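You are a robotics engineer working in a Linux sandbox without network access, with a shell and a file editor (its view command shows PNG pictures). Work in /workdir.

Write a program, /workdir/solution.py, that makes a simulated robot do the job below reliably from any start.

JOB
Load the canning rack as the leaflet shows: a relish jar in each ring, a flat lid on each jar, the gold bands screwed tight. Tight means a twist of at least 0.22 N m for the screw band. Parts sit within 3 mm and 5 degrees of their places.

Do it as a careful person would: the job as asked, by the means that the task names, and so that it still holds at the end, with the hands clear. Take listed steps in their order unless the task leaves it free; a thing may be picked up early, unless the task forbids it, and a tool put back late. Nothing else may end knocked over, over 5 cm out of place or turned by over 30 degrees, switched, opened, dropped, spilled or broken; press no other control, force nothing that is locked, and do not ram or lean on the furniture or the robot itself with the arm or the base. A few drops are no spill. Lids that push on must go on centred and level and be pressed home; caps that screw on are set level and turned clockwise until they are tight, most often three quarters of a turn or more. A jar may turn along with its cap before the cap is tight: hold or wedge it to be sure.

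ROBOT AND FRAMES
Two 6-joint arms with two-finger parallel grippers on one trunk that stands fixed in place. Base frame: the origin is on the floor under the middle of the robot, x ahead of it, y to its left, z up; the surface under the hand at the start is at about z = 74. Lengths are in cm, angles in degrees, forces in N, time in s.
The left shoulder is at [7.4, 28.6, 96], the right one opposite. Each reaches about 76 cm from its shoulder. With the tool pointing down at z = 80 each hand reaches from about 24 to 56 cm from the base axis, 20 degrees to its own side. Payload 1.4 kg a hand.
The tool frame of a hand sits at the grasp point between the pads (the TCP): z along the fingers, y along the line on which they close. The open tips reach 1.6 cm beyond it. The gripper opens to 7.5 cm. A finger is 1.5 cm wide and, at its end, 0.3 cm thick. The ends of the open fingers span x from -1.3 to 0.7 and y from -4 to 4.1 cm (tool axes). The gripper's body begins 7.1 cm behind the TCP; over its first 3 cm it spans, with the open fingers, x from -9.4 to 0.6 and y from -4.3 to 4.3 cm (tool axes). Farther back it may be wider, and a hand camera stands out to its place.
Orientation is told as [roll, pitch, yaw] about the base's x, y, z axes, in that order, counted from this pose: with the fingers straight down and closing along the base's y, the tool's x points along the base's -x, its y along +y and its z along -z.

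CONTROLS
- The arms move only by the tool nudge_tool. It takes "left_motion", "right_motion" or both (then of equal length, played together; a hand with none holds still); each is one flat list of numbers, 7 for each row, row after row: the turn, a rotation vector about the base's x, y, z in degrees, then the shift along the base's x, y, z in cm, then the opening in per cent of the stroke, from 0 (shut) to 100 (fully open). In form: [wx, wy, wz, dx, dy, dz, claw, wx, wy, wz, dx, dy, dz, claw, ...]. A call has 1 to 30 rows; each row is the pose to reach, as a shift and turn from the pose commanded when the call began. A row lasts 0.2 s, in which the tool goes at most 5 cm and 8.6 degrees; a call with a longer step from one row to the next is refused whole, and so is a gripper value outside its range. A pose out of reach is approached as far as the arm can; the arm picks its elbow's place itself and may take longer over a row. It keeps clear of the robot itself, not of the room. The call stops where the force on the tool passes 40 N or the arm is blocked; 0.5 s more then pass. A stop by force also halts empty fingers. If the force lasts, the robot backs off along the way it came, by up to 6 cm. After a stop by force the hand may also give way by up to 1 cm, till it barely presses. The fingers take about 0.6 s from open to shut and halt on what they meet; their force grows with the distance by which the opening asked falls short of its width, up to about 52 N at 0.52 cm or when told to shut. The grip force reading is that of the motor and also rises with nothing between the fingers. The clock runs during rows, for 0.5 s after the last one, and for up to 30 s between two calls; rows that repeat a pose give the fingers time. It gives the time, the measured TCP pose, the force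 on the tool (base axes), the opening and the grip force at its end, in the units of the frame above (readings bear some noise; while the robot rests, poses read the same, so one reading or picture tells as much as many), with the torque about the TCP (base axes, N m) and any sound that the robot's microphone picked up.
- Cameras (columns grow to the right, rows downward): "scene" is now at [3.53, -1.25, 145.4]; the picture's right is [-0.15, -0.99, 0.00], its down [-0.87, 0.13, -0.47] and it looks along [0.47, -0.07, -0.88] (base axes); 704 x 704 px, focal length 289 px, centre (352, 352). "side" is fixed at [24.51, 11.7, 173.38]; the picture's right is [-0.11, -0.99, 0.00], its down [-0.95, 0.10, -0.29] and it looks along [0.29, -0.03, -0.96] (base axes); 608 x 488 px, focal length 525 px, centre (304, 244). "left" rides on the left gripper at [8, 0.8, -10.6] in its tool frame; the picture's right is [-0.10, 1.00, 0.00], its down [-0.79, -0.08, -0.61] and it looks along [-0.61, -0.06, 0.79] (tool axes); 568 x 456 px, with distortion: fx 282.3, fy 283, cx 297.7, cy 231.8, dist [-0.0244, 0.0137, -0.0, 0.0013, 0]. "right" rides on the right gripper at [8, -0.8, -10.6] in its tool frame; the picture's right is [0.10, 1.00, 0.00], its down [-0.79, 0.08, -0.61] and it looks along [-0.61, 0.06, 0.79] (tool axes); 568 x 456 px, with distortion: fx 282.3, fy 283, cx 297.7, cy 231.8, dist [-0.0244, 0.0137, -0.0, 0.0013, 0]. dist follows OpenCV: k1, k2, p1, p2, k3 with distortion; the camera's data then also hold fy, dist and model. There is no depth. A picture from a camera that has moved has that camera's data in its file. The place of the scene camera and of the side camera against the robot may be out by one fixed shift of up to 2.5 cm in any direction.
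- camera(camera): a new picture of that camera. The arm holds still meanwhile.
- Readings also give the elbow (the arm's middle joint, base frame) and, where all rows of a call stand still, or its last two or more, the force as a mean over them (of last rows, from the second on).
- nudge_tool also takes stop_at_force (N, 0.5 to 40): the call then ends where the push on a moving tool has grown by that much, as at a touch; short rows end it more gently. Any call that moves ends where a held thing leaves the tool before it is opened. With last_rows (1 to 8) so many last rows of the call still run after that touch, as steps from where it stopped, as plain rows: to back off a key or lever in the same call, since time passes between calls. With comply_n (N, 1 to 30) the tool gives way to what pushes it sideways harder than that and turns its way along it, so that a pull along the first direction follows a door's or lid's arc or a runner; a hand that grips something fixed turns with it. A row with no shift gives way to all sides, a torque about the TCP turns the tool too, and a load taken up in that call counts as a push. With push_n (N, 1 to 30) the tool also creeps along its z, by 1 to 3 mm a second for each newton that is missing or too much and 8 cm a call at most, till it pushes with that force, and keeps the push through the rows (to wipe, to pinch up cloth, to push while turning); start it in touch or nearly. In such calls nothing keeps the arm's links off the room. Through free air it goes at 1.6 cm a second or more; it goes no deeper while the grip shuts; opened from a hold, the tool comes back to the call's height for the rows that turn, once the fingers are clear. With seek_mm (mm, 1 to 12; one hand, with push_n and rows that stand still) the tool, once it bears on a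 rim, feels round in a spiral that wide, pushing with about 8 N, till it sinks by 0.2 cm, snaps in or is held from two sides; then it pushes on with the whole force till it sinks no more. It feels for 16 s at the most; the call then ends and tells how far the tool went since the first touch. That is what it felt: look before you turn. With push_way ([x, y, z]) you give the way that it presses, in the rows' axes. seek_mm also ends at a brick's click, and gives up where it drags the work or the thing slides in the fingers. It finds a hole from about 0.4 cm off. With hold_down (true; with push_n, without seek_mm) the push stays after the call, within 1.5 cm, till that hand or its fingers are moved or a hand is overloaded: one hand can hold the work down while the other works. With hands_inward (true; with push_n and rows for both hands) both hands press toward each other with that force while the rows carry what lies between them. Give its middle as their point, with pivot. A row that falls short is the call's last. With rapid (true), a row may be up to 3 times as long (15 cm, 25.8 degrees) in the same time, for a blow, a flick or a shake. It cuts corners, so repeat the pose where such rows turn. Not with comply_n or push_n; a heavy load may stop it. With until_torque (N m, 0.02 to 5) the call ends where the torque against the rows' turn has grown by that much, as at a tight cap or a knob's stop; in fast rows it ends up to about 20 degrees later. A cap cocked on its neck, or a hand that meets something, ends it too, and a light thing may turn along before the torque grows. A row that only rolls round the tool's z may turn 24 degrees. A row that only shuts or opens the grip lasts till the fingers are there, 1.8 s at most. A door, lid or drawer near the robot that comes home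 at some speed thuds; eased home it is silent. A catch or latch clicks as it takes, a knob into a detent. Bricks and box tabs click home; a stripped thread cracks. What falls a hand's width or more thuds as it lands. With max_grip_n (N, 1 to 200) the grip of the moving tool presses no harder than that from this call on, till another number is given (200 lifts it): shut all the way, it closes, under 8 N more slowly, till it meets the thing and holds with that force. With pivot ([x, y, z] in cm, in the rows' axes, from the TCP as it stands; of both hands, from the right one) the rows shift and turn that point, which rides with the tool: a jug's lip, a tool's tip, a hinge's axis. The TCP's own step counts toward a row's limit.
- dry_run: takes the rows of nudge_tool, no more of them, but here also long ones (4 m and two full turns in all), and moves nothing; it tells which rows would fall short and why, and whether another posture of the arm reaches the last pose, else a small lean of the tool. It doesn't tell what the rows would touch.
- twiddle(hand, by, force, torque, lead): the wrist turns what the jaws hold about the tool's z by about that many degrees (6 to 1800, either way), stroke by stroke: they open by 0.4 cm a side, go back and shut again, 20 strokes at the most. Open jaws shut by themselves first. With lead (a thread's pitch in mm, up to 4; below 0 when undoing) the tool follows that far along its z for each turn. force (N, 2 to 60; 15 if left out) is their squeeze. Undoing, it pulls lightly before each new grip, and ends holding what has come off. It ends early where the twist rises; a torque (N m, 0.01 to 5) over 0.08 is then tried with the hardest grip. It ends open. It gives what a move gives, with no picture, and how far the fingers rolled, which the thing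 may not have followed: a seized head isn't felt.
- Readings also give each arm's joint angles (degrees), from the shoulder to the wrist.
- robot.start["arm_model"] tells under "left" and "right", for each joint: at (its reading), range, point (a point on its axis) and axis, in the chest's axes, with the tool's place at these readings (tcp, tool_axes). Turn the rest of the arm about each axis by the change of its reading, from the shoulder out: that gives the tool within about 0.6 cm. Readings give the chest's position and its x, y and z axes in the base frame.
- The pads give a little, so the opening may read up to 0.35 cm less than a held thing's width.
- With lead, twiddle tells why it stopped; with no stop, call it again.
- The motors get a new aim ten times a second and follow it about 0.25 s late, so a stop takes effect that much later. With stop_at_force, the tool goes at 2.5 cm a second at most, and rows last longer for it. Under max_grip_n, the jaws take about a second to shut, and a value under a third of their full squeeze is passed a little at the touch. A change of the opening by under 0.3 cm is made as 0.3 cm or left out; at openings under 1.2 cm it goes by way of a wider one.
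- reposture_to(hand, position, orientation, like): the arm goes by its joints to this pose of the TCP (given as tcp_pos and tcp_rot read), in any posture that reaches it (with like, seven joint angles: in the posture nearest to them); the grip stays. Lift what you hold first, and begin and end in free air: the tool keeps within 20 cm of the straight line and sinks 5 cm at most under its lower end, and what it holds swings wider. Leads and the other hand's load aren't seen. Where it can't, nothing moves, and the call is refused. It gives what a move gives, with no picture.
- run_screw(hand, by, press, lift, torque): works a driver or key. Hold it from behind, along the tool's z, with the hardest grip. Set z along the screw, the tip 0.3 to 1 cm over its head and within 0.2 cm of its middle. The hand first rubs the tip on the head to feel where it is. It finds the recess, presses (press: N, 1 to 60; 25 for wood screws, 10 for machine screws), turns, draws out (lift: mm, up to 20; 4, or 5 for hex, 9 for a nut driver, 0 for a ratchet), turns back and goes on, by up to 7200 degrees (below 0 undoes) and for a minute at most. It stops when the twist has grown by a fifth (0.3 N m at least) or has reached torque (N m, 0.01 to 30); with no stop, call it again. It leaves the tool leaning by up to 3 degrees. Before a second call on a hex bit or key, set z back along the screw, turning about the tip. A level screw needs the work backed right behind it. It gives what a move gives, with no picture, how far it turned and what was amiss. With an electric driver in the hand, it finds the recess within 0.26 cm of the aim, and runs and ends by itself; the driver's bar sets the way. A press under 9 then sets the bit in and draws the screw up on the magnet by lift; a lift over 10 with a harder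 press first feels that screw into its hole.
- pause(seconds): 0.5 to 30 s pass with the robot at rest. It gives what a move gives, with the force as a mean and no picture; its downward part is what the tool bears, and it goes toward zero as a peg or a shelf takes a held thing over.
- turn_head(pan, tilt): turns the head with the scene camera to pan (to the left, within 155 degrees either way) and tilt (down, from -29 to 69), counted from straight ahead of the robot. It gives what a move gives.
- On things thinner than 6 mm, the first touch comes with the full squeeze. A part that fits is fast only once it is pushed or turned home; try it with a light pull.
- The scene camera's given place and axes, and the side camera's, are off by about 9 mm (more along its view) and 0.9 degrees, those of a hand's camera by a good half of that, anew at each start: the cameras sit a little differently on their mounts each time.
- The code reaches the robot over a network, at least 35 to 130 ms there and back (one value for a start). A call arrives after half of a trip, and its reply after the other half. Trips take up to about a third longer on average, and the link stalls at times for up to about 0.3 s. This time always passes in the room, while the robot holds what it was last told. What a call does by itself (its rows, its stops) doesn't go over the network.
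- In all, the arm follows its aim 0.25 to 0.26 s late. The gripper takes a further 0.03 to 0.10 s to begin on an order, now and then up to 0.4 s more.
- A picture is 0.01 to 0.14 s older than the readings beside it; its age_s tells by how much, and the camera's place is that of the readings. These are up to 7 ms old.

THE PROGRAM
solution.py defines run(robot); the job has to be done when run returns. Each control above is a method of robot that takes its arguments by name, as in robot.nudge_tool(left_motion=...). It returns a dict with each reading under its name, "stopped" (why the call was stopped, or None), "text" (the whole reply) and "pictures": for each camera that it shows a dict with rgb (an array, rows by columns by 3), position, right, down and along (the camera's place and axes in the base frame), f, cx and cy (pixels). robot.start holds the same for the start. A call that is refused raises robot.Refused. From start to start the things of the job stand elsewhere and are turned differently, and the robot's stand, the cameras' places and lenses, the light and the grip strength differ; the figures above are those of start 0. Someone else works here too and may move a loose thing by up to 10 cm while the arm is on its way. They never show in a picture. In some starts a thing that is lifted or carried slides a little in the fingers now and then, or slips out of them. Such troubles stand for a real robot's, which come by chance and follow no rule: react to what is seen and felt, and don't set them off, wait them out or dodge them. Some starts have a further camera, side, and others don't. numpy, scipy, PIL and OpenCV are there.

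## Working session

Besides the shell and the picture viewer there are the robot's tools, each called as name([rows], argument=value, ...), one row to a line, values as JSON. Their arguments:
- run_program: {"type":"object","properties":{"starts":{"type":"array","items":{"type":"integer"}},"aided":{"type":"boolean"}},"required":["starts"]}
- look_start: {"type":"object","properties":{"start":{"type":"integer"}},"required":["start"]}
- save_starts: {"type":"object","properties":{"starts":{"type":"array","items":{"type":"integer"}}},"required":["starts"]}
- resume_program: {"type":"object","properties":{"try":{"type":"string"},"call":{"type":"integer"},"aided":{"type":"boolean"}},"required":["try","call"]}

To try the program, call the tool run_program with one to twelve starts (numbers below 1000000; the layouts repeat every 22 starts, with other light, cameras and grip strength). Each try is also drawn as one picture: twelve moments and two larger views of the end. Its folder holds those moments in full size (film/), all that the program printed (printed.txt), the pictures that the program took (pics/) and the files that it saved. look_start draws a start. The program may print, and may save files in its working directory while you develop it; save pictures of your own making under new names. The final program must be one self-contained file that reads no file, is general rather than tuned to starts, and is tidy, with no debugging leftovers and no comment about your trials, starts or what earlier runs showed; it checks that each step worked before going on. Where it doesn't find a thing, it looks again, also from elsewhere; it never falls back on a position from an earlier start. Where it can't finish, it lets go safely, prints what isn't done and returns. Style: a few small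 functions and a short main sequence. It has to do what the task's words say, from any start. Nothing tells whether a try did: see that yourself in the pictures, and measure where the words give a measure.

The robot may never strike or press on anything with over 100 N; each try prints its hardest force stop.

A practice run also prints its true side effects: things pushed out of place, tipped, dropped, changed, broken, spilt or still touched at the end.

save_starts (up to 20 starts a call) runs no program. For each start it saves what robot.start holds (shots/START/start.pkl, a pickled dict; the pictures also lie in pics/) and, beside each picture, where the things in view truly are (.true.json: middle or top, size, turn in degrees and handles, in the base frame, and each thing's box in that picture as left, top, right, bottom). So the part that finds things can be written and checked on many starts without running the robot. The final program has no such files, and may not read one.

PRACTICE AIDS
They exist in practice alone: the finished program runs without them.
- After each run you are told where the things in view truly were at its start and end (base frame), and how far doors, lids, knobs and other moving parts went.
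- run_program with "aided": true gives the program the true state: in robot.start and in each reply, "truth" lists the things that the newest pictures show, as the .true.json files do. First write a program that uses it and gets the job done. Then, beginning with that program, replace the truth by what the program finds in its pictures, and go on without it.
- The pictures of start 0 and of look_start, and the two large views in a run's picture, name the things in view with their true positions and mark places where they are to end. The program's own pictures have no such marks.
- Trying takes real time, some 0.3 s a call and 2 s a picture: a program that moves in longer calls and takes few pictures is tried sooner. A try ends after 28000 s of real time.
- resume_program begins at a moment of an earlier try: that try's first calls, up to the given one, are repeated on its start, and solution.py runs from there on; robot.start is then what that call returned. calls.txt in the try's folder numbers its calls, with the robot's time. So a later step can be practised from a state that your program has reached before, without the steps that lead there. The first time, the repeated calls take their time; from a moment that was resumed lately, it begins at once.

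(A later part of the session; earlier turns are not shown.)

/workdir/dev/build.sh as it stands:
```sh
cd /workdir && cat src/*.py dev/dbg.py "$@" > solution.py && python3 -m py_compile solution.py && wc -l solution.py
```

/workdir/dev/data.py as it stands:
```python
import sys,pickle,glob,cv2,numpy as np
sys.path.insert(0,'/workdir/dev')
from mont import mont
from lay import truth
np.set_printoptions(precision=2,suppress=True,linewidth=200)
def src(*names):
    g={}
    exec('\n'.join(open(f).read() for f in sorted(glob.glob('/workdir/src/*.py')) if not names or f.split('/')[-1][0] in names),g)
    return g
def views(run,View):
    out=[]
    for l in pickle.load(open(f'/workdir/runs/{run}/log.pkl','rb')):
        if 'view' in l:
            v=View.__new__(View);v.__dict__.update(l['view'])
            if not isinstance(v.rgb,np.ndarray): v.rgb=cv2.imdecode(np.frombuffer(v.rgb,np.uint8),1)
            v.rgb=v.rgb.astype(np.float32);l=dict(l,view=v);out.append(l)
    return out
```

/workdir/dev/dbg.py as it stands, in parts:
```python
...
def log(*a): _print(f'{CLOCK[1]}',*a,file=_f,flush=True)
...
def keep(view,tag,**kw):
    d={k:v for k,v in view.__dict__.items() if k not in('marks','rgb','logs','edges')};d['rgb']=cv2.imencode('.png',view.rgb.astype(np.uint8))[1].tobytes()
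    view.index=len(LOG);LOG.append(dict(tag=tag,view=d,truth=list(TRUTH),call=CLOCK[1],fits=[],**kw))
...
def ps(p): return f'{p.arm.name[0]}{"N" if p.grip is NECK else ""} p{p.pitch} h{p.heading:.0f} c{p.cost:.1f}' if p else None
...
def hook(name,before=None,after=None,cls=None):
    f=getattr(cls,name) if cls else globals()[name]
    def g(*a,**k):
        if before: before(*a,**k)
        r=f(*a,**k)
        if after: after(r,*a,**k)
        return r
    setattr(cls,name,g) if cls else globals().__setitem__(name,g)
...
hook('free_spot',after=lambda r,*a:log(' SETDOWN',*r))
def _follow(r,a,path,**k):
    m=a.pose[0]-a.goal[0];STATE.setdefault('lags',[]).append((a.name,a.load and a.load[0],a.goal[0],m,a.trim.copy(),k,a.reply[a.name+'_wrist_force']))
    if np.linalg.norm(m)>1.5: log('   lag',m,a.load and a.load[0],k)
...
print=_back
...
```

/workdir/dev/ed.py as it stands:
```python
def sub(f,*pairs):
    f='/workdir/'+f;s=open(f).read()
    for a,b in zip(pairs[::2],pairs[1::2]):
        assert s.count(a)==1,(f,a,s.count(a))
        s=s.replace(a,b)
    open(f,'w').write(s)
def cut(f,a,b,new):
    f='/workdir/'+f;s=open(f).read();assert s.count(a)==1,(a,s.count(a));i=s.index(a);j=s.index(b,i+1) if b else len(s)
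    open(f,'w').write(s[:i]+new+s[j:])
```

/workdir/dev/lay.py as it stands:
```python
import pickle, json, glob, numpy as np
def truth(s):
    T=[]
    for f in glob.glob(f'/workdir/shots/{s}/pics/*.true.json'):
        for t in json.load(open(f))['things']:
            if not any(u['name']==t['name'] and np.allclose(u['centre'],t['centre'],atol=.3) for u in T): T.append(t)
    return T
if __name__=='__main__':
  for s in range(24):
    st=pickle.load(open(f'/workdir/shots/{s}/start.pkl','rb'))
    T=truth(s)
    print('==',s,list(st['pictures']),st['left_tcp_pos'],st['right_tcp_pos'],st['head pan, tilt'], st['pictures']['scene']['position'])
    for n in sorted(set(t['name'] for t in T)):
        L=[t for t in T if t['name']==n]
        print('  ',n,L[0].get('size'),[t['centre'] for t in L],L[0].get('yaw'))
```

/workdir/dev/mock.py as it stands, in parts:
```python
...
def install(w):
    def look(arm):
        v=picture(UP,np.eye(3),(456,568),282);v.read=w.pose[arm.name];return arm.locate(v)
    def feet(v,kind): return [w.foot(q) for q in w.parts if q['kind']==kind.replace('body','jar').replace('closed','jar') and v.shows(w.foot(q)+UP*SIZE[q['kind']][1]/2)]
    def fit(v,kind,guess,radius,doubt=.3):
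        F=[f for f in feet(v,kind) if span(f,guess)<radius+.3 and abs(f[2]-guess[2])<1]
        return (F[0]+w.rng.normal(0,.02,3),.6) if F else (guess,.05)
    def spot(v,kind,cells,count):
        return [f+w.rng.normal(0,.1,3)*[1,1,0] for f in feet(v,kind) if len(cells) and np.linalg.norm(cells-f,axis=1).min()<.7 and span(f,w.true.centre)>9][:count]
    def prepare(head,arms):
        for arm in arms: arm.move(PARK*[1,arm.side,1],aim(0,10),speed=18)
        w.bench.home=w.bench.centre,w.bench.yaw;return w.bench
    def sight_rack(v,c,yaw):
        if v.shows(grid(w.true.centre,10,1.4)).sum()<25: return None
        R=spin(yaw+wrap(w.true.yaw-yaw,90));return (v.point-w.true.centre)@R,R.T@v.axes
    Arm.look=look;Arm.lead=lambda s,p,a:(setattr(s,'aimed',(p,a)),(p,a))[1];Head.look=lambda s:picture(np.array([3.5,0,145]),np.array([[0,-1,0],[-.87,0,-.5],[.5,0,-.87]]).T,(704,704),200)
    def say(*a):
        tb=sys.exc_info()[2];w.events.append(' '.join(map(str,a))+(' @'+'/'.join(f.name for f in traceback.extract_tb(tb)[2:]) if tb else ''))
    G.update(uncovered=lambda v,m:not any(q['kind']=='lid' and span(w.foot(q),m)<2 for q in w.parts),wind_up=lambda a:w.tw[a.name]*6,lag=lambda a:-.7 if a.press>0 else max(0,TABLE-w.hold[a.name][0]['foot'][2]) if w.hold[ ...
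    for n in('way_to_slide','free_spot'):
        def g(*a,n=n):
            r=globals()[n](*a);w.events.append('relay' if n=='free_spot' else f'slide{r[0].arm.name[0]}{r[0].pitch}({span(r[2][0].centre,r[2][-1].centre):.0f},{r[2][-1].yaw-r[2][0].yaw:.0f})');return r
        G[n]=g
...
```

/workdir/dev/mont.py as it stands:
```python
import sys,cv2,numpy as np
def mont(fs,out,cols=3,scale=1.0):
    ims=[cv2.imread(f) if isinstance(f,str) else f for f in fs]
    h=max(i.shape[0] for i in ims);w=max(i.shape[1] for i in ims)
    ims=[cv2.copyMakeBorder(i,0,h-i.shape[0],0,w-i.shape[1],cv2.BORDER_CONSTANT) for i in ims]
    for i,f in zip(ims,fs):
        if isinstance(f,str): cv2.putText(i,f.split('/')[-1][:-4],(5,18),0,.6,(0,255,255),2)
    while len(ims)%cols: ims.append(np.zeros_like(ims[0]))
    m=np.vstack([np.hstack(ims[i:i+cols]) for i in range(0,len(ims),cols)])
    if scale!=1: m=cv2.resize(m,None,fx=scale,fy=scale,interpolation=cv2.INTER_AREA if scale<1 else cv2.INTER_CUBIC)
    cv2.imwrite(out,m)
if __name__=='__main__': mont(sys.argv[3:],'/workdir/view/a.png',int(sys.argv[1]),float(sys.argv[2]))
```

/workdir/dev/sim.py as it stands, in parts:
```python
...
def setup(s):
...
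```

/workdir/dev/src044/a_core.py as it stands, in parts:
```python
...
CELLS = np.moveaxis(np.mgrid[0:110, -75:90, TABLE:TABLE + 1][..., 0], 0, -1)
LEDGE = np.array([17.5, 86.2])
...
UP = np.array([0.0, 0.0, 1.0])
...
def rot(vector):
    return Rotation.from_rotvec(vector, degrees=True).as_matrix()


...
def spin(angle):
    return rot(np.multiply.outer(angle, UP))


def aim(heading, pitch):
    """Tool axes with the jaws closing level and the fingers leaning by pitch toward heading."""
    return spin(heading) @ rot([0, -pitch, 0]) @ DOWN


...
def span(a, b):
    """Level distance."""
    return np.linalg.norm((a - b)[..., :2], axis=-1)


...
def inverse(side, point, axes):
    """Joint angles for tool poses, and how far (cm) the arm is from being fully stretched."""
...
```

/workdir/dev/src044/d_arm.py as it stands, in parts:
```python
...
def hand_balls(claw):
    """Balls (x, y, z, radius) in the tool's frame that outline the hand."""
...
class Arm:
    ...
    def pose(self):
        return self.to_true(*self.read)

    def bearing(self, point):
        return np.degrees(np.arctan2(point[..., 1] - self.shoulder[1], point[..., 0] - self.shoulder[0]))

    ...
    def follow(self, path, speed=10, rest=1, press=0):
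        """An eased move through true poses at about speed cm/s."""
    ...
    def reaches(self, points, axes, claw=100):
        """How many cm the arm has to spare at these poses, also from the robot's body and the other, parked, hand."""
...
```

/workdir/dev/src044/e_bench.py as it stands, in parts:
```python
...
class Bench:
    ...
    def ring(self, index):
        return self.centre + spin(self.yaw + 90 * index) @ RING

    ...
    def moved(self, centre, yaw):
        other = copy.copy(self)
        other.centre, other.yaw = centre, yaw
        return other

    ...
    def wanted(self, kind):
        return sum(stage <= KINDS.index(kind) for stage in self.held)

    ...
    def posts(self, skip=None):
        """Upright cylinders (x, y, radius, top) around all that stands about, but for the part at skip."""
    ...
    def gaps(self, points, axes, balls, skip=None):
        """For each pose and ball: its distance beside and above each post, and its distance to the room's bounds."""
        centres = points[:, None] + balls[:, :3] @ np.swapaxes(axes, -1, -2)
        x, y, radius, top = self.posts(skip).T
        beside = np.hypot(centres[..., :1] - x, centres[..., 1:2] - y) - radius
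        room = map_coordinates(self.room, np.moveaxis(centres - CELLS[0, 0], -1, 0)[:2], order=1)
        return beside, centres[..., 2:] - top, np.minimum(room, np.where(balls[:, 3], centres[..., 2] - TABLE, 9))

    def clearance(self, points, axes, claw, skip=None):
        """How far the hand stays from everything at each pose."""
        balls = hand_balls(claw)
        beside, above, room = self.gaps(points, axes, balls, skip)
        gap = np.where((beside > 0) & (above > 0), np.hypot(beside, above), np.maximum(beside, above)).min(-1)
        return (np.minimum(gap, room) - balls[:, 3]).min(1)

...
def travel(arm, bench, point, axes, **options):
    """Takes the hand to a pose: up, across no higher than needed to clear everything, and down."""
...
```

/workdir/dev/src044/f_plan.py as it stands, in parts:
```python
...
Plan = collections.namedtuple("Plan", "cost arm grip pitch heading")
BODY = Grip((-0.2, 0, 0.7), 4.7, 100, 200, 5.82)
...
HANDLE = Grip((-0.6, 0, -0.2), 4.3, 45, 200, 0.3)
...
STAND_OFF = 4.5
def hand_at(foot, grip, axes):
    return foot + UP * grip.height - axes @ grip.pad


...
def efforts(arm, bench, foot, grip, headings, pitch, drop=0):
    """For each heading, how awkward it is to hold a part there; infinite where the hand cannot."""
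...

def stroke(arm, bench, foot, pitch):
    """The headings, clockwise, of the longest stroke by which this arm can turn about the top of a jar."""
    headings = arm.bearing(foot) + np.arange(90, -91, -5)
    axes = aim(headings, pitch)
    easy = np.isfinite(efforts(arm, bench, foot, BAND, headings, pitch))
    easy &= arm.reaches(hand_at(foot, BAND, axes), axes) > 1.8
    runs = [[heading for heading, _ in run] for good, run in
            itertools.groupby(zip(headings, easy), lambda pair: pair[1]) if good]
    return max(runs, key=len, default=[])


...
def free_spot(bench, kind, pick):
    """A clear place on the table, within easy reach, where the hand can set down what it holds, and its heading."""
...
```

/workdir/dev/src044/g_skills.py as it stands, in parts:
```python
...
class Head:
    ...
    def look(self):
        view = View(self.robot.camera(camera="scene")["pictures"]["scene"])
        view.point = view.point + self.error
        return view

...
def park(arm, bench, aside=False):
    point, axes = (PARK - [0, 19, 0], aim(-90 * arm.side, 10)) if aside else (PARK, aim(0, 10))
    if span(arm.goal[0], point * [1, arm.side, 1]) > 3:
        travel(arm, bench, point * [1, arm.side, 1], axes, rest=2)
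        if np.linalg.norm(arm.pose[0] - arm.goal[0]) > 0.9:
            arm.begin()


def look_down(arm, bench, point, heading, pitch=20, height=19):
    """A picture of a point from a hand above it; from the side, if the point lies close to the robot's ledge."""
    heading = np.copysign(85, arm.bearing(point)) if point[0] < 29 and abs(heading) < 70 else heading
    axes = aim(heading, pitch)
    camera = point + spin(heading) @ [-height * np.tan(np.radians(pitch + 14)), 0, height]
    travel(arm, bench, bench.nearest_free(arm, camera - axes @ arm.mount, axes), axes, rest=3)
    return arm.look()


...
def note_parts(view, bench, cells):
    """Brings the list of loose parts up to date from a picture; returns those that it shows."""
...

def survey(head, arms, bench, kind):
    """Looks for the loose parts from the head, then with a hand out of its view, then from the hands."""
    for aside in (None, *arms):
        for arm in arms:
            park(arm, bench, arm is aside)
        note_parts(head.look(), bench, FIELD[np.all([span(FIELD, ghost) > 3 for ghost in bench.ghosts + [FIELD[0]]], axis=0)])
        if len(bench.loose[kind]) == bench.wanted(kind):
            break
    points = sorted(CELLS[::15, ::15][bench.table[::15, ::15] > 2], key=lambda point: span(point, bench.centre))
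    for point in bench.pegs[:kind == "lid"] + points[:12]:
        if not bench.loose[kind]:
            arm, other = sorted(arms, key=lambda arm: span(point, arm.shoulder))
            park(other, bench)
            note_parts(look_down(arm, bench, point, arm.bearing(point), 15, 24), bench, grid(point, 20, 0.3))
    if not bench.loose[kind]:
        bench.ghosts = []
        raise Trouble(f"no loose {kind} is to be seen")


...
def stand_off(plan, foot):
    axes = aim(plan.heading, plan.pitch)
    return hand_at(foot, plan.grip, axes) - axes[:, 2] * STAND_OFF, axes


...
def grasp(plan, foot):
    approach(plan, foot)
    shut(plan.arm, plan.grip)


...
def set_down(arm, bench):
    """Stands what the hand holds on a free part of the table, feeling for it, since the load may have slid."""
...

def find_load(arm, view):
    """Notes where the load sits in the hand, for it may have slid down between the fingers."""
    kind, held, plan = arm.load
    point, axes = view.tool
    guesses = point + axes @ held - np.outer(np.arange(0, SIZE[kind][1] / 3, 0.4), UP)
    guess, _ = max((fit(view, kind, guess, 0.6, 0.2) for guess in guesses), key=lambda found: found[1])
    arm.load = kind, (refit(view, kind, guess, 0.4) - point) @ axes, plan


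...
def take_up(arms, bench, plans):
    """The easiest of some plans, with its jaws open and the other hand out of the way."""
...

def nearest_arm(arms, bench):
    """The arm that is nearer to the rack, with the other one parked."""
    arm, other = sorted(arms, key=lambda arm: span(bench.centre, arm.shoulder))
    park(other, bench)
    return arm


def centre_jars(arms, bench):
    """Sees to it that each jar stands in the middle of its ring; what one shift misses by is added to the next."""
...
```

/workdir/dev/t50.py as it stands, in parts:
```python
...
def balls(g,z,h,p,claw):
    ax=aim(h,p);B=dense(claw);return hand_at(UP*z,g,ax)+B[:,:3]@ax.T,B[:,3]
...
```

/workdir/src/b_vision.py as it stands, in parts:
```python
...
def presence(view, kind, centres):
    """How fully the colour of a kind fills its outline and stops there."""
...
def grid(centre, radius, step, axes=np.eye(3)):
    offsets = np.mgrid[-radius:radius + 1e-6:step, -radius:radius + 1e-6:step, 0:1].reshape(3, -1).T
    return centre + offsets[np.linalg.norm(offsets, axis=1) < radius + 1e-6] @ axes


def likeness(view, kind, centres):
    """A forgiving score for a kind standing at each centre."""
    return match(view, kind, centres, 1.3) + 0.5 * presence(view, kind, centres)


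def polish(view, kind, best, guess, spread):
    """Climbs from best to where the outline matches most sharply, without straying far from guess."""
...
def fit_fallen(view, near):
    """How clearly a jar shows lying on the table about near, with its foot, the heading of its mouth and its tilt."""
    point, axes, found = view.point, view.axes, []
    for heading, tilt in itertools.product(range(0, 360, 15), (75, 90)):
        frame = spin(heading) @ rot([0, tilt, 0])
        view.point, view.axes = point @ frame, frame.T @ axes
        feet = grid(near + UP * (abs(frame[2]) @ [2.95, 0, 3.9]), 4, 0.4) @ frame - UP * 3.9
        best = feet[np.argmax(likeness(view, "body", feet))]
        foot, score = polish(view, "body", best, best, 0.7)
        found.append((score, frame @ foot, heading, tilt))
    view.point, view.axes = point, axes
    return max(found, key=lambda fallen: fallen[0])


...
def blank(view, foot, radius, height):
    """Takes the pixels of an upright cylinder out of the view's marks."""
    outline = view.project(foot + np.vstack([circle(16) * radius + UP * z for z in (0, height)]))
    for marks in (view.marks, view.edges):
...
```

```bash
cd /workdir/dev; python3 - <<'E'
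from ed import *
sub('src/b_vision.py','''        foot, score = polish(view, "body", best, best, 0.7)
        found.append((score, frame @ foot, heading, tilt))
''','''        foot, _ = polish(view, "body", best, best, 0.7)
        found.append((likeness(view, "body", foot[None])[0], frame @ foot, heading, tilt))
''')
sub('src/g_skills.py','''        if len(bench.loose[kind]) == bench.wanted(kind):
            break
    points =''','''        if len(bench.loose[kind]) == bench.wanted(kind):
            return
    if kind == "jar":
        find_stray_jar(head, arms, bench)
    points =''',
'''            arm, other = sorted(arms, key=lambda arm: span(point, arm.shoulder))
            park(other, bench)
            note_parts(''','''            arm = nearest_arm(arms, bench, point)
            note_parts(''',
'''def nearest_arm(arms, bench):
    """The arm that is nearer to the rack, with the other one parked."""
    arm, other = sorted(arms, key=lambda arm: span(bench.centre, arm.shoulder))
    park(other, bench)
    return arm


''','',
'''def look_down(arm,''','''def nearest_arm(arms, bench, point=None):
    """The arm that is nearer to a point, or to the rack, with the other one parked."""
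    arm, other = sorted(arms, key=lambda arm: span(bench.centre if point is None else point, arm.shoulder))
    park(other, bench)
    return arm


def look_down(arm,''',
'''def survey(head, arms, bench, kind):''','''def find_stray_jar(head, arms, bench):
    """Looks from close by at relish that belongs to no known jar; if that is a fallen jar, stands it up."""
    view, cells = head.look(), CELLS[(bench.table > -5) & (span(CELLS, bench.centre) > 9)]
    for foot in bench.loose["jar"] + bench.loose["band"] + [bench.ring(ring) for ring in np.flatnonzero(bench.held)]:
        blank(view, foot, 3.5, 8.5)
    scores = presence(view, "jar", cells)
    near = cells[np.argmax(scores)]
    if scores.max() > 0.2:
        arm = nearest_arm(arms, bench, near)
        view = look_down(arm, bench, near, arm.bearing(near), 10, 20)
        score, *fallen = fit_fallen(view, near)
        if all(span(foot, near) > 4.5 for foot in note_parts(view, bench, grid(near, 16, 0.3))["jar"]) and score > 0.5:
            stand_up(arms, bench, *fallen)


def survey(head, arms, bench, kind):''',
'''def find_load(arm, view):''','''def stand_up(arms, bench, foot, heading, tilt):
    """Takes a fallen jar round its body, leaning the hand so that it can turn the jar upright, and sets it down."""
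    below = foot + (aim(heading, -tilt) @ -UP - UP) * BODY.height
    plan = take_up(arms, bench, [Plan(efforts(arm, bench, below, BODY, np.array([heading]), pitch)[0], arm, BODY, pitch, heading)
                                 for arm in arms for pitch in np.array([49, 53, 58]) - tilt])
    arm = plan.arm
    travel(arm, bench, *stand_off(plan, below), rest=2)
    grasp(plan, below)
    arm.load = "jar", (foot - arm.pose[0]) @ arm.pose[1] * [1, 0, 1], plan._replace(pitch=plan.pitch + tilt)
    point, axes = arm.goal
    arm.follow([(point + UP * 2, axes), (point + spin(heading) @ [4, 0, 8], axes)], speed=5)
    set_down(arm, bench)


def find_load(arm, view):''')
E
grep -n "take_up\|nearest_arm" ../src/*.py; python3 - <<'E'
import sys;sys.path.insert(0,'/workdir/dev')
from data import *
globals().update(src())
print(aim(345,-75)@-UP, spin(345)@rot([0,75,0])@UP)
E
```

```text
../src/g_skills.py:36:def nearest_arm(arms, bench, point=None):
../src/g_skills.py:102:        arm = nearest_arm(arms, bench, near)
../src/g_skills.py:122:            arm = nearest_arm(arms, bench, point)
../src/g_skills.py:235:    plan = take_up(arms, bench, [Plan(efforts(arm, bench, below, BODY, np.array([heading]), pitch)[0], arm, BODY, pitch, heading)
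../src/g_skills.py:535:def take_up(arms, bench, plans):
../src/g_skills.py:547:    plan = take_up(arms, bench, ways_to_hold(arms, bench, top, [BAND]))
../src/g_skills.py:563:        arm = nearest_arm(arms, bench)
../src/g_skills.py:592:    bench.held[ring], band = read_ring(nearest_arm(arms, bench), bench, ring)
../src/g_skills.py:594:        plan = take_up(arms, bench, ways_to_hold(arms, bench, band, [BAND]))
../src/g_skills.py:597:        bench.held[ring], _ = read_ring(nearest_arm(arms, bench), bench, ring)
../src/g_skills.py:599:        plan, lid = take_up(arms, bench, ways_to_seat(arms, bench, "lid", ring)), bench.ring(ring) + UP * SEAT["lid"]
../src/g_skills.py:621:    view_rack(nearest_arm(arms, bench), bench)
[ 0.93 -0.25  0.26] [ 0.93 -0.25  0.26]
```

```bash
cd /workdir/dev; python3 - <<'E'
from ed import *
cut('src/g_skills.py','''    plan = take_up(arms, bench, [Plan(efforts''','''    arm = plan.arm
    travel(arm, bench, *stand_off(plan, below)''','''    plan = take_up(arms, bench, ways_to_stand_up(arms, bench, below, heading, tilt))
''')
sub('src/f_plan.py','''def stroke(arm, bench, foot, pitch):''','''def ways_to_stand_up(arms, bench, foot, heading, tilt):
    """For each arm and pitch, how to hold a fallen jar so that the hand stays off the table once the jar is upright."""
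    plans = {}
    for arm, pitch in itertools.product(arms, np.array([45, 49, 53]) - tilt):
        cost, = efforts(arm, bench, foot, BODY, np.array([heading]), pitch)
        if np.isfinite(cost):
            plans[arm, pitch] = Plan(cost, arm, BODY, pitch, heading)
    return plans


def stroke(arm, bench, foot, pitch):''')
E
sed -n 228,245p ../src/g_skills.py; cat > t79.py <<'E'
from data import *
import sim
globals().update(src())
sim.Bench=Bench;sim.View=View;sim.Arm=Arm
arms,b=sim.setup(3)
print(b.loose['jar'],b.centre,b.yaw)
for foot,heading,tilt in(([17.34,42.96,76.48],345,75),([17.8,42.5,76.7],345,75),([16.3,42.5,76.7],345,75),([17.8,42.5,76.7],0,75),([17.8,42.5,76.95],345,90)):
    below=np.array(foot)+(aim(heading,-tilt)@-UP-UP)*BODY.height
    for p in (40,45,49,53,58):
        q=p-tilt;a=aim(np.array([heading]),q);pt=hand_at(below,BODY,a);bf=pt-a[...,2]*STAND_OFF
        print(foot,heading,tilt,p,efforts(arms[0],b,below,BODY,np.array([heading]),q),'spare',arms[0].reaches(pt,a),arms[0].reaches(bf,a),'clear',b.clearance(pt,a,100,below),b.clearance(bf,a,100,below),inverse(1,pt,a)[0])
arms[0].goal=np.array([25.,41,86]),aim(345,-22)
for p in (40,45,49,53,58):
    try: print(p,free_spot(b,'jar',Plan(0,arms[0],BODY,p,345)))
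    except Trouble as e: print(p,e)
E
python3 t79.py
```

```text
    bench.map_room()
    raise Trouble(f"the {kind} does not come to stand on the table")


def stand_up(arms, bench, foot, heading, tilt):
    """Takes a fallen jar round its body, leaning the hand so that it can turn the jar upright, and sets it down."""
    below = foot + (aim(heading, -tilt) @ -UP - UP) * BODY.height
    plan = take_up(arms, bench, ways_to_stand_up(arms, bench, below, heading, tilt))
    arm = plan.arm
    travel(arm, bench, *stand_off(plan, below), rest=2)
    grasp(plan, below)
    arm.load = "jar", (foot - arm.pose[0]) @ arm.pose[1] * [1, 0, 1], plan._replace(pitch=plan.pitch + tilt)
    point, axes = arm.goal
    arm.follow([(point + UP * 2, axes), (point + spin(heading) @ [4, 0, 8], axes)], speed=5)
    set_down(arm, bench)


def find_load(arm, view):
[array([29.4, 59.5, 74. ]), array([50.5, 56.9, 74. ]), array([53.1, 70.2, 74. ])] [32.4 41.  74.8] -90.0
[17.34, 42.96, 76.48] 345 75 40 [inf] spare [4.12] [3.63] clear [-0.16] [2.91] [[ 16.2   39.76 118.21  52.95  17.28 -26.38]]
[17.34, 42.96, 76.48] 345 75 45 [inf] spare [4.16] [4.67] clear [-0.05] [3.1] [[ 17.3   35.2  122.23  48.59  15.5  -28.7 ]]
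[17.34, 42.96, 76.48] 345 75 49 [inf] spare [4.2] [5.48] clear [0.06] [3.23] [[ 18.32  31.59 125.4   45.19  13.93 -30.57]]
[17.34, 42.96, 76.48] 345 75 53 [inf] spare [4.25] [6.26] clear [0.16] [3.35] [[ 19.45  28.03 128.53  41.87  12.23 -32.46]]
[17.34, 42.96, 76.48] 345 75 58 [inf] spare [4.33] [6.87] clear [0.29] [3.48] [[ 21.06  23.67 132.38  37.84   9.91 -34.85]]
[17.8, 42.5, 76.7] 345 75 40 [inf] spare [5.04] [3.35] clear [0.04] [3.11] [[ 15.11  39.86 117.22  54.12  16.72 -25.41]]
[17.8, 42.5, 76.7] 345 75 45 [inf] spare [5.08] [4.4] clear [0.17] [3.32] [[ 16.17  35.29 121.27  49.73  15.   -27.65]]
[17.8, 42.5, 76.7] 345 75 49 [inf] spare [5.12] [5.22] clear [0.25] [3.45] [[ 17.14  31.67 124.47  46.3   13.49 -29.46]]
[17.8, 42.5, 76.7] 345 75 53 [inf] spare [5.17] [6.01] clear [0.23] [3.57] [[ 18.23  28.09 127.63  42.94  11.85 -31.28]]
[17.8, 42.5, 76.7] 345 75 58 [inf] spare [5.25] [6.95] clear [0.21] [3.7] [[ 19.78  23.71 131.53  38.86   9.6  -33.59]]
[16.3, 42.5, 76.7] 345 75 40 [inf] spare [2.04] [3.88] clear [0.07] [3.12] [[ 15.89  37.91 121.32  51.77  17.13 -26.11]]
[16.3, 42.5, 76.7] 345 75 45 [8.31] spare [2.08] [4.88] clear [0.52] [3.37] [[ 17.04  33.28 125.24  47.56  15.38 -28.45]]
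[16.3, 42.5, 76.7] 345 75 49 [7.3] spare [2.12] [5.64] clear [0.68] [3.54] [[ 18.08  29.6  128.34  44.29  13.84 -30.35]]
[16.3, 42.5, 76.7] 345 75 53 [6.28] spare [2.17] [5.43] clear [0.84] [3.7] [[ 19.26  25.97 131.4   41.1   12.17 -32.27]]
[16.3, 42.5, 76.7] 345 75 58 [5.] spare [2.25] [4.79] clear [1.03] [3.9] [[ 20.93  21.51 135.15  37.25   9.88 -34.73]]
[17.8, 42.5, 76.7] 0 75 40 [9.4] spare [4.74] [2.19] clear [0.3] [3.13] [[ 22.81  43.16 110.65  59.03  12.85 -19.01]]
[17.8, 42.5, 76.7] 0 75 45 [8.57] spare [5.93] [3.36] clear [0.38] [3.32] [[ 23.58  38.54 115.07  54.27  11.54 -20.7 ]]
[17.8, 42.5, 76.7] 0 75 49 [8.08] spare [6.88] [4.28] clear [0.43] [3.45] [[ 24.28  34.88 118.6   50.49  10.38 -22.07]]
[17.8, 42.5, 76.7] 0 75 53 [7.5] spare [7.5] [5.18] clear [0.51] [3.58] [[ 25.07  31.26 122.1   46.75   9.13 -23.44]]
[17.8, 42.5, 76.7] 0 75 58 [6.69] spare [7.14] [6.27] clear [0.62] [3.73] [[ 26.18  26.78 126.45  42.12   7.41 -25.18]]
[17.8, 42.5, 76.95] 345 90 40 [inf] spare [2.79] [0.24] clear [-2.2] [-0.63] [[ 12.68  55.73 103.99  66.82  20.85 -18.63]]
[17.8, 42.5, 76.95] 345 90 45 [inf] spare [3.99] [1.43] clear [-1.62] [0.52] [[ 13.31  51.05 108.28  62.03  19.59 -20.85]]
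[17.8, 42.5, 76.95] 345 90 49 [inf] spare [4.94] [2.37] clear [-1.34] [1.44] [[ 13.9   47.33 111.7   58.24  18.49 -22.62]]
[17.8, 42.5, 76.95] 345 90 53 [inf] spare [5.34] [3.28] clear [-0.76] [2.08] [[ 14.59  43.64 115.09  54.51  17.29 -24.39]]
[17.8, 42.5, 76.95] 345 90 58 [inf] spare [5.37] [4.39] clear [-0.71] [2.28] [[ 15.57  39.06 119.3   49.92  15.64 -26.61]]
40 (array([46., 63., 74.]), np.float64(-10.477368728828878))
45 (array([46., 63., 74.]), np.float64(-10.477368728828878))
49 (array([46., 63., 74.]), np.float64(-10.477368728828878))
53 (array([46., 63., 74.]), np.float64(-10.477368728828878))
58 (array([50., 47., 74.]), np.float64(71.12471914607248))
```

```bash
cd /workdir/dev; python3 - <<'E'
from ed import *
cut('src/f_plan.py','''def ways_to_stand_up(''','''def stroke(arm, bench, foot, pitch):''','''def ways_to_stand_up(arms, bench, foot, heading, tilt):
    """For each arm, height on the jar and pitch against it, how to hold a fallen jar round its body."""
    plans = {}
    for arm, height, pitch in itertools.product(arms, (3.3, 4, 4.7), (45, 49, 53)):
        grip = BODY._replace(pad=BODY.pad - aim(0, pitch)[2] * height, height=0)
        cost, = efforts(arm, bench, foot, grip, np.array([heading]), pitch - tilt)
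        if np.isfinite(cost):
            plans[arm, height, pitch] = Plan(cost, arm, grip, pitch - tilt, heading)
    return plans


''')
cut('src/g_skills.py','''def stand_up(''','''def find_load(''','''def stand_up(arms, bench, foot, heading, tilt):
    """Picks up a fallen jar and sets it down upright."""
    plan = take_up(arms, bench, ways_to_stand_up(arms, bench, foot, heading, tilt))
    arm = plan.arm
    travel(arm, bench, *stand_off(plan, foot), rest=2)
    grasp(plan, foot)
    arm.load = "jar", plan.grip.pad, plan._replace(pitch=plan.pitch + tilt)
    point, axes = arm.goal
    arm.follow([(point + UP * 2, axes), (point + spin(heading) @ [4, 0, 8], axes)], speed=5)
    set_down(arm, bench)


''')
E
cat > t79.py <<'E'
from data import *
import sim
globals().update(src())
sim.Bench=Bench;sim.View=View;sim.Arm=Arm
arms,b=sim.setup(3)
arms[0].goal=np.array([25.,41,86]),aim(345,-22)
for dx in (-2.5,-1.5,0,1.5):
  c=b.moved(b.centre+[dx,0,0],b.yaw)
  for foot,heading,tilt in(([17.34,42.96,76.48],345,75),([17.8,42.5,76.7],345,75),([17.8,42.5,76.7],0,75),([17.8,42.5,76.95],345,90)):
    P=ways_to_stand_up(arms,c,np.array(foot)+[dx,0,0],heading,tilt)
    k=min(P,key=lambda k:P[k].cost,default=None)
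    print(dx,foot,heading,tilt,len(P),k and (k[1:],P[k].cost.round(1),free_spot(c,'jar',P[k]._replace(pitch=k[2]))))
E
python3 t79.py; python3 t77.py | head -9; cd ..; python3 dev/lint.py
```

```text
-2.5 [17.34, 42.96, 76.48] 345 75 0 None
-2.5 [17.8, 42.5, 76.7] 345 75 0 None
-2.5 [17.8, 42.5, 76.7] 0 75 6 ((4.7, 53), np.float64(7.7), (array([46., 63., 74.]), np.float64(-10.477368728828878)))
-2.5 [17.8, 42.5, 76.95] 345 90 0 None
-1.5 [17.34, 42.96, 76.48] 345 75 0 None
-1.5 [17.8, 42.5, 76.7] 345 75 0 None
-1.5 [17.8, 42.5, 76.7] 0 75 9 ((3.3, 53), np.float64(6.1), (array([46., 63., 74.]), np.float64(-10.477368728828878)))
-1.5 [17.8, 42.5, 76.95] 345 90 0 None
0 [17.34, 42.96, 76.48] 345 75 3 ((4, 53), np.float64(8.3), (array([46., 63., 74.]), np.float64(-10.477368728828878)))
0 [17.8, 42.5, 76.7] 345 75 1 ((3.3, 53), np.float64(8.1), (array([46., 63., 74.]), np.float64(-10.477368728828878)))
0 [17.8, 42.5, 76.7] 0 75 9 ((3.3, 53), np.float64(5.6), (array([46., 63., 74.]), np.float64(-10.477368728828878)))
0 [17.8, 42.5, 76.95] 345 90 0 None
1.5 [17.34, 42.96, 76.48] 345 75 3 ((3.3, 53), np.float64(7.9), (array([46., 63., 74.]), np.float64(-10.477368728828878)))
1.5 [17.8, 42.5, 76.7] 345 75 1 ((3.3, 53), np.float64(8.1), (array([46., 63., 74.]), np.float64(-10.477368728828878)))
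1.5 [17.8, 42.5, 76.7] 0 75 9 ((3.3, 53), np.float64(5.5), (array([46., 63., 74.]), np.float64(-10.477368728828878)))
1.5 [17.8, 42.5, 76.95] 345 90 0 None
1 (np.float64(0.7243400211616646), array([17.18, 44.11, 76.53]), 345, 75) 3.8
1 (np.float64(0.7237340160516816), array([17.18, 44.11, 76.54]), 345, 75) 3.2
1 (np.float64(0.7243400211616646), array([17.18, 44.11, 76.53]), 345, 75) 3.2
18 (np.float64(0.7365904698421186), array([17.34, 42.96, 76.48]), 345, 75) 2.9
18 (np.float64(0.7366271677589884), array([17.34, 42.96, 76.48]), 345, 75) 3.6
18 (np.float64(0.7365904698421186), array([17.34, 42.96, 76.48]), 345, 75) 3.2
23 (np.float64(0.7547968293315395), array([17.33, 42.94, 76.53]), 345, 75) 3.5
23 (np.float64(0.754583511498659), array([17.33, 42.94, 76.53]), 345, 75) 3.2
23 (np.float64(0.7547968293315395), array([17.33, 42.94, 76.53]), 345, 75) 3.1
unused ['run']
Arm unused []
Bench unused []
View unused []
Head unused []
long [938]
```

```bash
cd /workdir/dev; cat > t80.py <<'E'
from data import *
import sim
globals().update(src())
sim.Bench=Bench;sim.View=View;sim.Arm=Arm
arms,b=sim.setup(3)
foot=np.array([17.6,42.7,76.6]);tilt=75;balls=hand_balls(100)
for heading in (345,350,355):
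 for h in (3.3,4,4.7):
  for p in (53,58,63):
   for deep in (.7,1.2):
    grip=BODY._replace(pad=np.array([-.2,0,deep])-aim(0,p)[2]*h,height=0)
    a=aim(np.array([heading]),p-tilt);pt=hand_at(foot,grip,a)
    be,ab,room=b.gaps(pt,a,balls,foot);gap=np.where((be>0)&(ab>0),np.hypot(be,ab),np.maximum(be,ab))[0]-balls[:,3:]
    i,j=np.unravel_index(np.argmin(gap),gap.shape)
    cen=pt[:,None]+balls[:,:3]@a.transpose(0,2,1);led=((cen[...,::2]-LEDGE).max(2)-balls[:,3])[0]
    print(heading,h,p,deep,'gap %.2f'%gap.min(),balls[i],b.posts(foot)[j],'ledge %.2f'%led.min(),balls[np.argmin(led)])
E
python3 t80.py | head -40; grep -rn "LEDGE\|ledge" ../dev/t*.py | head -5
```

```text
345 3.3 53 0.7 gap 0.38 [-2.    4.54 -0.67 -0.  ] [27.62 45.78  3.5  77.7 ] ledge 1.08 [ 0.65 -4.05  1.5   0.  ]
345 3.3 53 1.2 gap 0.80 [-1.5   4.39  0.   -0.  ] [27.62 45.78  3.5  77.7 ] ledge 1.26 [ 0.65 -4.05  1.5   0.  ]
345 3.3 58 0.7 gap 0.58 [-2.    4.54 -0.67 -0.  ] [27.62 45.78  3.5  77.7 ] ledge 1.12 [ 0.65 -4.05  1.5   0.  ]
345 3.3 58 1.2 gap 0.93 [-1.5   4.39  0.   -0.  ] [27.62 45.78  3.5  77.7 ] ledge 1.26 [ 0.65 -4.05  1.5   0.  ]
345 3.3 63 0.7 gap 0.77 [-2.    4.54 -0.67 -0.  ] [27.62 45.78  3.5  77.7 ] ledge 1.17 [ 0.65 -4.05  1.5   0.  ]
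345 3.3 63 1.2 gap 1.06 [-1.5   4.39  0.   -0.  ] [27.62 45.78  3.5  77.7 ] ledge 1.27 [ 0.65 -4.05  1.5   0.  ]
345 4 53 0.7 gap 0.26 [-1.5   4.39  0.   -0.  ] [27.62 45.78  3.5  77.7 ] ledge 1.73 [ 0.65 -4.05  1.5   0.  ]
345 4 53 1.2 gap 0.56 [-1.5   4.39  0.   -0.  ] [27.62 45.78  3.5  77.7 ] ledge 1.91 [ 0.65 -4.05  1.5   0.  ]
345 4 58 0.7 gap 0.34 [-1.5   4.39  0.   -0.  ] [27.62 45.78  3.5  77.7 ] ledge 1.77 [ 0.65 -4.05  1.5   0.  ]
345 4 58 1.2 gap 0.71 [-1.5   4.39  0.   -0.  ] [27.62 45.78  3.5  77.7 ] ledge 1.91 [ 0.65 -4.05  1.5   0.  ]
345 4 63 0.7 gap 0.45 [-1.5   4.39  0.   -0.  ] [27.62 45.78  3.5  77.7 ] ledge 1.82 [ 0.65 -4.05  1.5   0.  ]
345 4 63 1.2 gap 0.86 [-1.5   4.39  0.   -0.  ] [27.62 45.78  3.5  77.7 ] ledge 1.92 [ 0.65 -4.05  1.5   0.  ]
345 4.7 53 0.7 gap 0.28 [-1.5   3.75  0.   -0.  ] [27.62 45.78  3.5  77.7 ] ledge 2.39 [ 0.65 -4.05  1.5   0.  ]
345 4.7 53 1.2 gap 0.34 [-0.95  4.22  0.75 -0.  ] [27.62 45.78  3.5  77.7 ] ledge 2.57 [ 0.65 -4.05  1.5   0.  ]
345 4.7 58 0.7 gap 0.38 [-0.95  4.22  0.75 -0.  ] [27.62 45.78  3.5  77.7 ] ledge 2.43 [ 0.65 -4.05  1.5   0.  ]
345 4.7 58 1.2 gap 0.41 [-0.95  4.22  0.75 -0.  ] [27.62 45.78  3.5  77.7 ] ledge 2.57 [ 0.65 -4.05  1.5   0.  ]
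345 4.7 63 0.7 gap 0.36 [-0.95  4.22  0.75 -0.  ] [27.62 45.78  3.5  77.7 ] ledge 2.47 [ 0.65 -4.05  1.5   0.  ]
345 4.7 63 1.2 gap 0.48 [-0.95  4.22  0.75 -0.  ] [27.62 45.78  3.5  77.7 ] ledge 2.57 [ 0.65 -4.05  1.5   0.  ]
350 3.3 53 0.7 gap 0.59 [-2.    4.54 -0.67 -0.  ] [27.62 45.78  3.5  77.7 ] ledge 1.46 [ 0.65 -4.05  1.5   0.  ]
350 3.3 53 1.2 gap 0.86 [-2.    4.54 -0.67 -0.  ] [27.62 45.78  3.5  77.7 ] ledge 1.65 [ 0.65 -4.05  1.5   0.  ]
350 3.3 58 0.7 gap 0.75 [-2.    4.54 -0.67 -0.  ] [27.62 45.78  3.5  77.7 ] ledge 1.51 [ 0.65 -4.05  1.5   0.  ]
350 3.3 58 1.2 gap 1.08 [-2.    4.54 -0.67 -0.  ] [27.62 45.78  3.5  77.7 ] ledge 1.65 [ 0.65 -4.05  1.5   0.  ]
350 3.3 63 0.7 gap 0.94 [-2.    4.54 -0.67 -0.  ] [27.62 45.78  3.5  77.7 ] ledge 1.55 [ 0.65 -4.05  1.5   0.  ]
350 3.3 63 1.2 gap 1.31 [-2.    4.54 -0.67 -0.  ] [27.62 45.78  3.5  77.7 ] ledge 1.66 [ 0.65 -4.05  1.5   0.  ]
350 4 53 0.7 gap 0.53 [-2.    3.75 -0.67 -0.  ] [27.62 45.78  3.5  77.7 ] ledge 2.13 [ 0.65 -4.05  1.5   0.  ]
350 4 53 1.2 gap 0.65 [-1.5   4.39  0.   -0.  ] [27.62 45.78  3.5  77.7 ] ledge 2.31 [ 0.65 -4.05  1.5   0.  ]
350 4 58 0.7 gap 0.58 [-1.5   4.39  0.   -0.  ] [27.62 45.78  3.5  77.7 ] ledge 2.17 [ 0.65 -4.05  1.5   0.  ]
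350 4 58 1.2 gap 0.81 [-1.5   4.39  0.   -0.  ] [27.62 45.78  3.5  77.7 ] ledge 2.31 [ 0.65 -4.05  1.5   0.  ]
350 4 63 0.7 gap 0.67 [-1.5   4.39  0.   -0.  ] [27.62 45.78  3.5  77.7 ] ledge 2.22 [ 0.65 -4.05  1.5   0.  ]
350 4 63 1.2 gap 0.96 [-1.5   4.39  0.   -0.  ] [27.62 45.78  3.5  77.7 ] ledge 2.32 [ 0.65 -4.05  1.5   0.  ]
350 4.7 53 0.7 gap 0.28 [-1.5   3.75  0.   -0.  ] [27.62 45.78  3.5  77.7 ] ledge 2.80 [ 0.65 -4.05  1.5   0.  ]
350 4.7 53 1.2 gap 0.53 [-0.95  4.22  0.75 -0.  ] [27.62 45.78  3.5  77.7 ] ledge 2.98 [ 0.65 -4.05  1.5   0.  ]
350 4.7 58 0.7 gap 0.41 [-1.5   3.75  0.   -0.  ] [27.62 45.78  3.5  77.7 ] ledge 2.84 [ 0.65 -4.05  1.5   0.  ]
350 4.7 58 1.2 gap 0.58 [-0.95  4.22  0.75 -0.  ] [27.62 45.78  3.5  77.7 ] ledge 2.98 [ 0.65 -4.05  1.5   0.  ]
350 4.7 63 0.7 gap 0.53 [-1.5   4.39  0.   -0.  ] [27.62 45.78  3.5  77.7 ] ledge 2.89 [ 0.65 -4.05  1.5   0.  ]
350 4.7 63 1.2 gap 0.64 [-0.95  4.22  0.75 -0.  ] [27.62 45.78  3.5  77.7 ] ledge 2.99 [ 0.65 -4.05  1.5   0.  ]
355 3.3 53 0.7 gap 0.79 [-2.5   3.75 -1.33 -0.  ] [27.62 45.78  3.5  77.7 ] ledge 1.84 [ 0.65 -4.05  1.5   0.  ]
355 3.3 53 1.2 gap 1.05 [-2.    3.75 -0.67 -0.  ] [27.62 45.78  3.5  77.7 ] ledge 2.03 [ 0.65 -4.05  1.5   0.  ]
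355 3.3 58 0.7 gap 1.05 [-2.5   3.75 -1.33 -0.  ] [27.62 45.78  3.5  77.7 ] ledge 1.88 [ 0.65 -4.05  1.5   0.  ]
355 3.3 58 1.2 gap 1.27 [-2.    3.75 -0.67 -0.  ] [27.62 45.78  3.5  77.7 ] ledge 2.03 [ 0.65 -4.05  1.5   0.  ]
../dev/t60.py:10:        g=(C[:,::2]-LEDGE).max(1)-B[:,3];i=g.argmin()
../dev/t62.py:11:        g=(C[:,::2]-LEDGE).max(1)-B[:,3];i=g.argmin()
../dev/t62.py:15:print('ledge',np.percentile(D[low,6],[0,5,25,50,75,95,99,100]))
../dev/t80.py:15:    cen=pt[:,None]+balls[:,:3]@a.transpose(0,2,1);led=((cen[...,::2]-LEDGE).max(2)-balls[:,3])[0]
../dev/t80.py:16:    print(heading,h,p,deep,'gap %.2f'%gap.min(),balls[i],b.posts(foot)[j],'ledge %.2f'%led.min(),balls[np.argmin(led)])
```

```bash
cd /workdir/dev; python3 - <<'E'
from ed import *
sub('src/f_plan.py','''(3.3, 4, 4.7), (45, 49, 53)):
        grip = BODY._replace(pad=BODY.pad - aim(0, pitch)[2] * height, height=0)''','''(3.3, 4, 4.7), (49, 53)):
        grip = BODY._replace(pad=[-0.2, 0, 1.15] - aim(0, pitch)[2] * height, height=0)''')
sub('src/b_vision.py','range(0, 360, 15), (75, 90)','range(0, 360, 10), (75, 90)')
E
sed -i 's/,345,75)/,350,75)/g;s/,0,75)/,340,75)/' t79.py; python3 t79.py; python3 t77.py | head -9; cd ..; sed -n 938p <(cat src/*.py); sh dev/build.sh
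```

```text
-2.5 [17.34, 42.96, 76.48] 350 75 2 ((4.7, 53), np.float64(9.0), (array([46., 63., 74.]), np.float64(-10.477368728828878)))
-2.5 [17.8, 42.5, 76.7] 350 75 2 ((4.7, 53), np.float64(9.1), (array([46., 63., 74.]), np.float64(-10.477368728828878)))
-2.5 [17.8, 42.5, 76.7] 340 75 0 None
-2.5 [17.8, 42.5, 76.95] 345 90 0 None
-1.5 [17.34, 42.96, 76.48] 350 75 4 ((4.7, 53), np.float64(7.5), (array([46., 63., 74.]), np.float64(-10.477368728828878)))
-1.5 [17.8, 42.5, 76.7] 350 75 6 ((3.3, 53), np.float64(7.3), (array([46., 63., 74.]), np.float64(-10.477368728828878)))
-1.5 [17.8, 42.5, 76.7] 340 75 3 ((4, 53), np.float64(9.1), (array([46., 63., 74.]), np.float64(-10.477368728828878)))
-1.5 [17.8, 42.5, 76.95] 345 90 0 None
0 [17.34, 42.96, 76.48] 350 75 6 ((3.3, 53), np.float64(5.9), (array([46., 63., 74.]), np.float64(-10.477368728828878)))
0 [17.8, 42.5, 76.7] 350 75 6 ((3.3, 53), np.float64(5.9), (array([46., 63., 74.]), np.float64(-10.477368728828878)))
0 [17.8, 42.5, 76.7] 340 75 5 ((4, 53), np.float64(7.5), (array([46., 63., 74.]), np.float64(-10.477368728828878)))
0 [17.8, 42.5, 76.95] 345 90 0 None
1.5 [17.34, 42.96, 76.48] 350 75 6 ((3.3, 53), np.float64(5.9), (array([46., 63., 74.]), np.float64(-10.477368728828878)))
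1.5 [17.8, 42.5, 76.7] 350 75 6 ((3.3, 53), np.float64(5.9), (array([46., 63., 74.]), np.float64(-10.477368728828878)))
1.5 [17.8, 42.5, 76.7] 340 75 5 ((4, 53), np.float64(7.5), (array([46., 63., 74.]), np.float64(-10.477368728828878)))
1.5 [17.8, 42.5, 76.95] 345 90 0 None
1 (np.float64(0.7230666808717534), array([17.41, 44.06, 76.71]), 340, 75) 5.4
1 (np.float64(0.7232732979889926), array([17.41, 44.06, 76.71]), 340, 75) 5.5
1 (np.float64(0.7230666808717534), array([17.41, 44.06, 76.71]), 340, 75) 5.5
18 (np.float64(0.6946131233908529), array([17.43, 43.23, 76.51]), 340, 75) 5.0
18 (np.float64(0.6962637981670419), array([17.13, 43.  , 76.16]), 350, 75) 5.3
18 (np.float64(0.6946131233908529), array([17.43, 43.23, 76.51]), 340, 75) 4.7
23 (np.float64(0.7091830956664553), array([17.16, 42.91, 76.31]), 350, 75) 4.6
23 (np.float64(0.7108190503384837), array([17.16, 42.93, 76.29]), 350, 75) 5.3
23 (np.float64(0.7091830956664553), array([17.16, 42.91, 76.31]), 350, 75) 5.8
            ways.append((Plan(max(costs[:steps]) - 10 * steps, arm, HANDLE, pitch, route[0].yaw + end + facing), end, route[:steps]))
1718 solution.py
```

```bash
cd /workdir/dev; python3 - <<'E'
from ed import *
sub('src/b_vision.py','range(0, 360, 10), (75, 90)','range(0, 360, 5), (75, 90)')
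sub('src/f_plan.py','''            ways.append((Plan(max(costs[:steps]) - 10 * steps, arm, HANDLE, pitch, route[0].yaw + end + facing), end, route[:steps]))
''','''            plan = Plan(max(costs[:steps]) - 10 * steps, arm, HANDLE, pitch, route[0].yaw + end + facing)
            ways.append((plan, end, route[:steps]))
''')
sub('dev/mock.py','blank=lambda *a:0,','blank=lambda *a:0,presence=lambda v,k,c:np.zeros(len(c)),')
sub('dev/dbg.py',"def _follow(r,a,path,**k):","""hook('fit_fallen',after=lambda r,v,n:log('FALLEN',n,r))
def _jars(): return [(t['centre'],t['tilt'],t['yaw']) for t in TRUTH if t['name']=='relish jar']
hook('stand_up',before=lambda *a:log('STANDUP',_jars()),after=lambda r,*a:log(' STOOD',_jars()))
hook('take_up',after=lambda r,*a:log(' take_up',ps(r)))
def _follow(r,a,path,**k):""")
E
cat > x4.py <<'E'

def _stop(r,arms,b,*a):
    keep(arms[0].look(),'x');park(arms[0],b);STATE['head'].look();log(_jars());raise SystemError('done')
hook('stand_up',after=_stop)
hook('grasp',after=lambda r,p,f:p.arm.look())
hook('set_down',before=lambda a,b:(a.look(),log(_jars())))
hook('let_go',before=lambda a,c:(a.look(),log(_jars())))
hook('next_move',before=lambda *a:_stop(0,a[0],a[1]))
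E
cd ..; sh dev/build.sh dev/x4.py; python3 dev/lint.py
```

```text
1731 solution.py
unused ['run']
Arm unused []
Bench unused []
View unused []
Head unused []
long []
```

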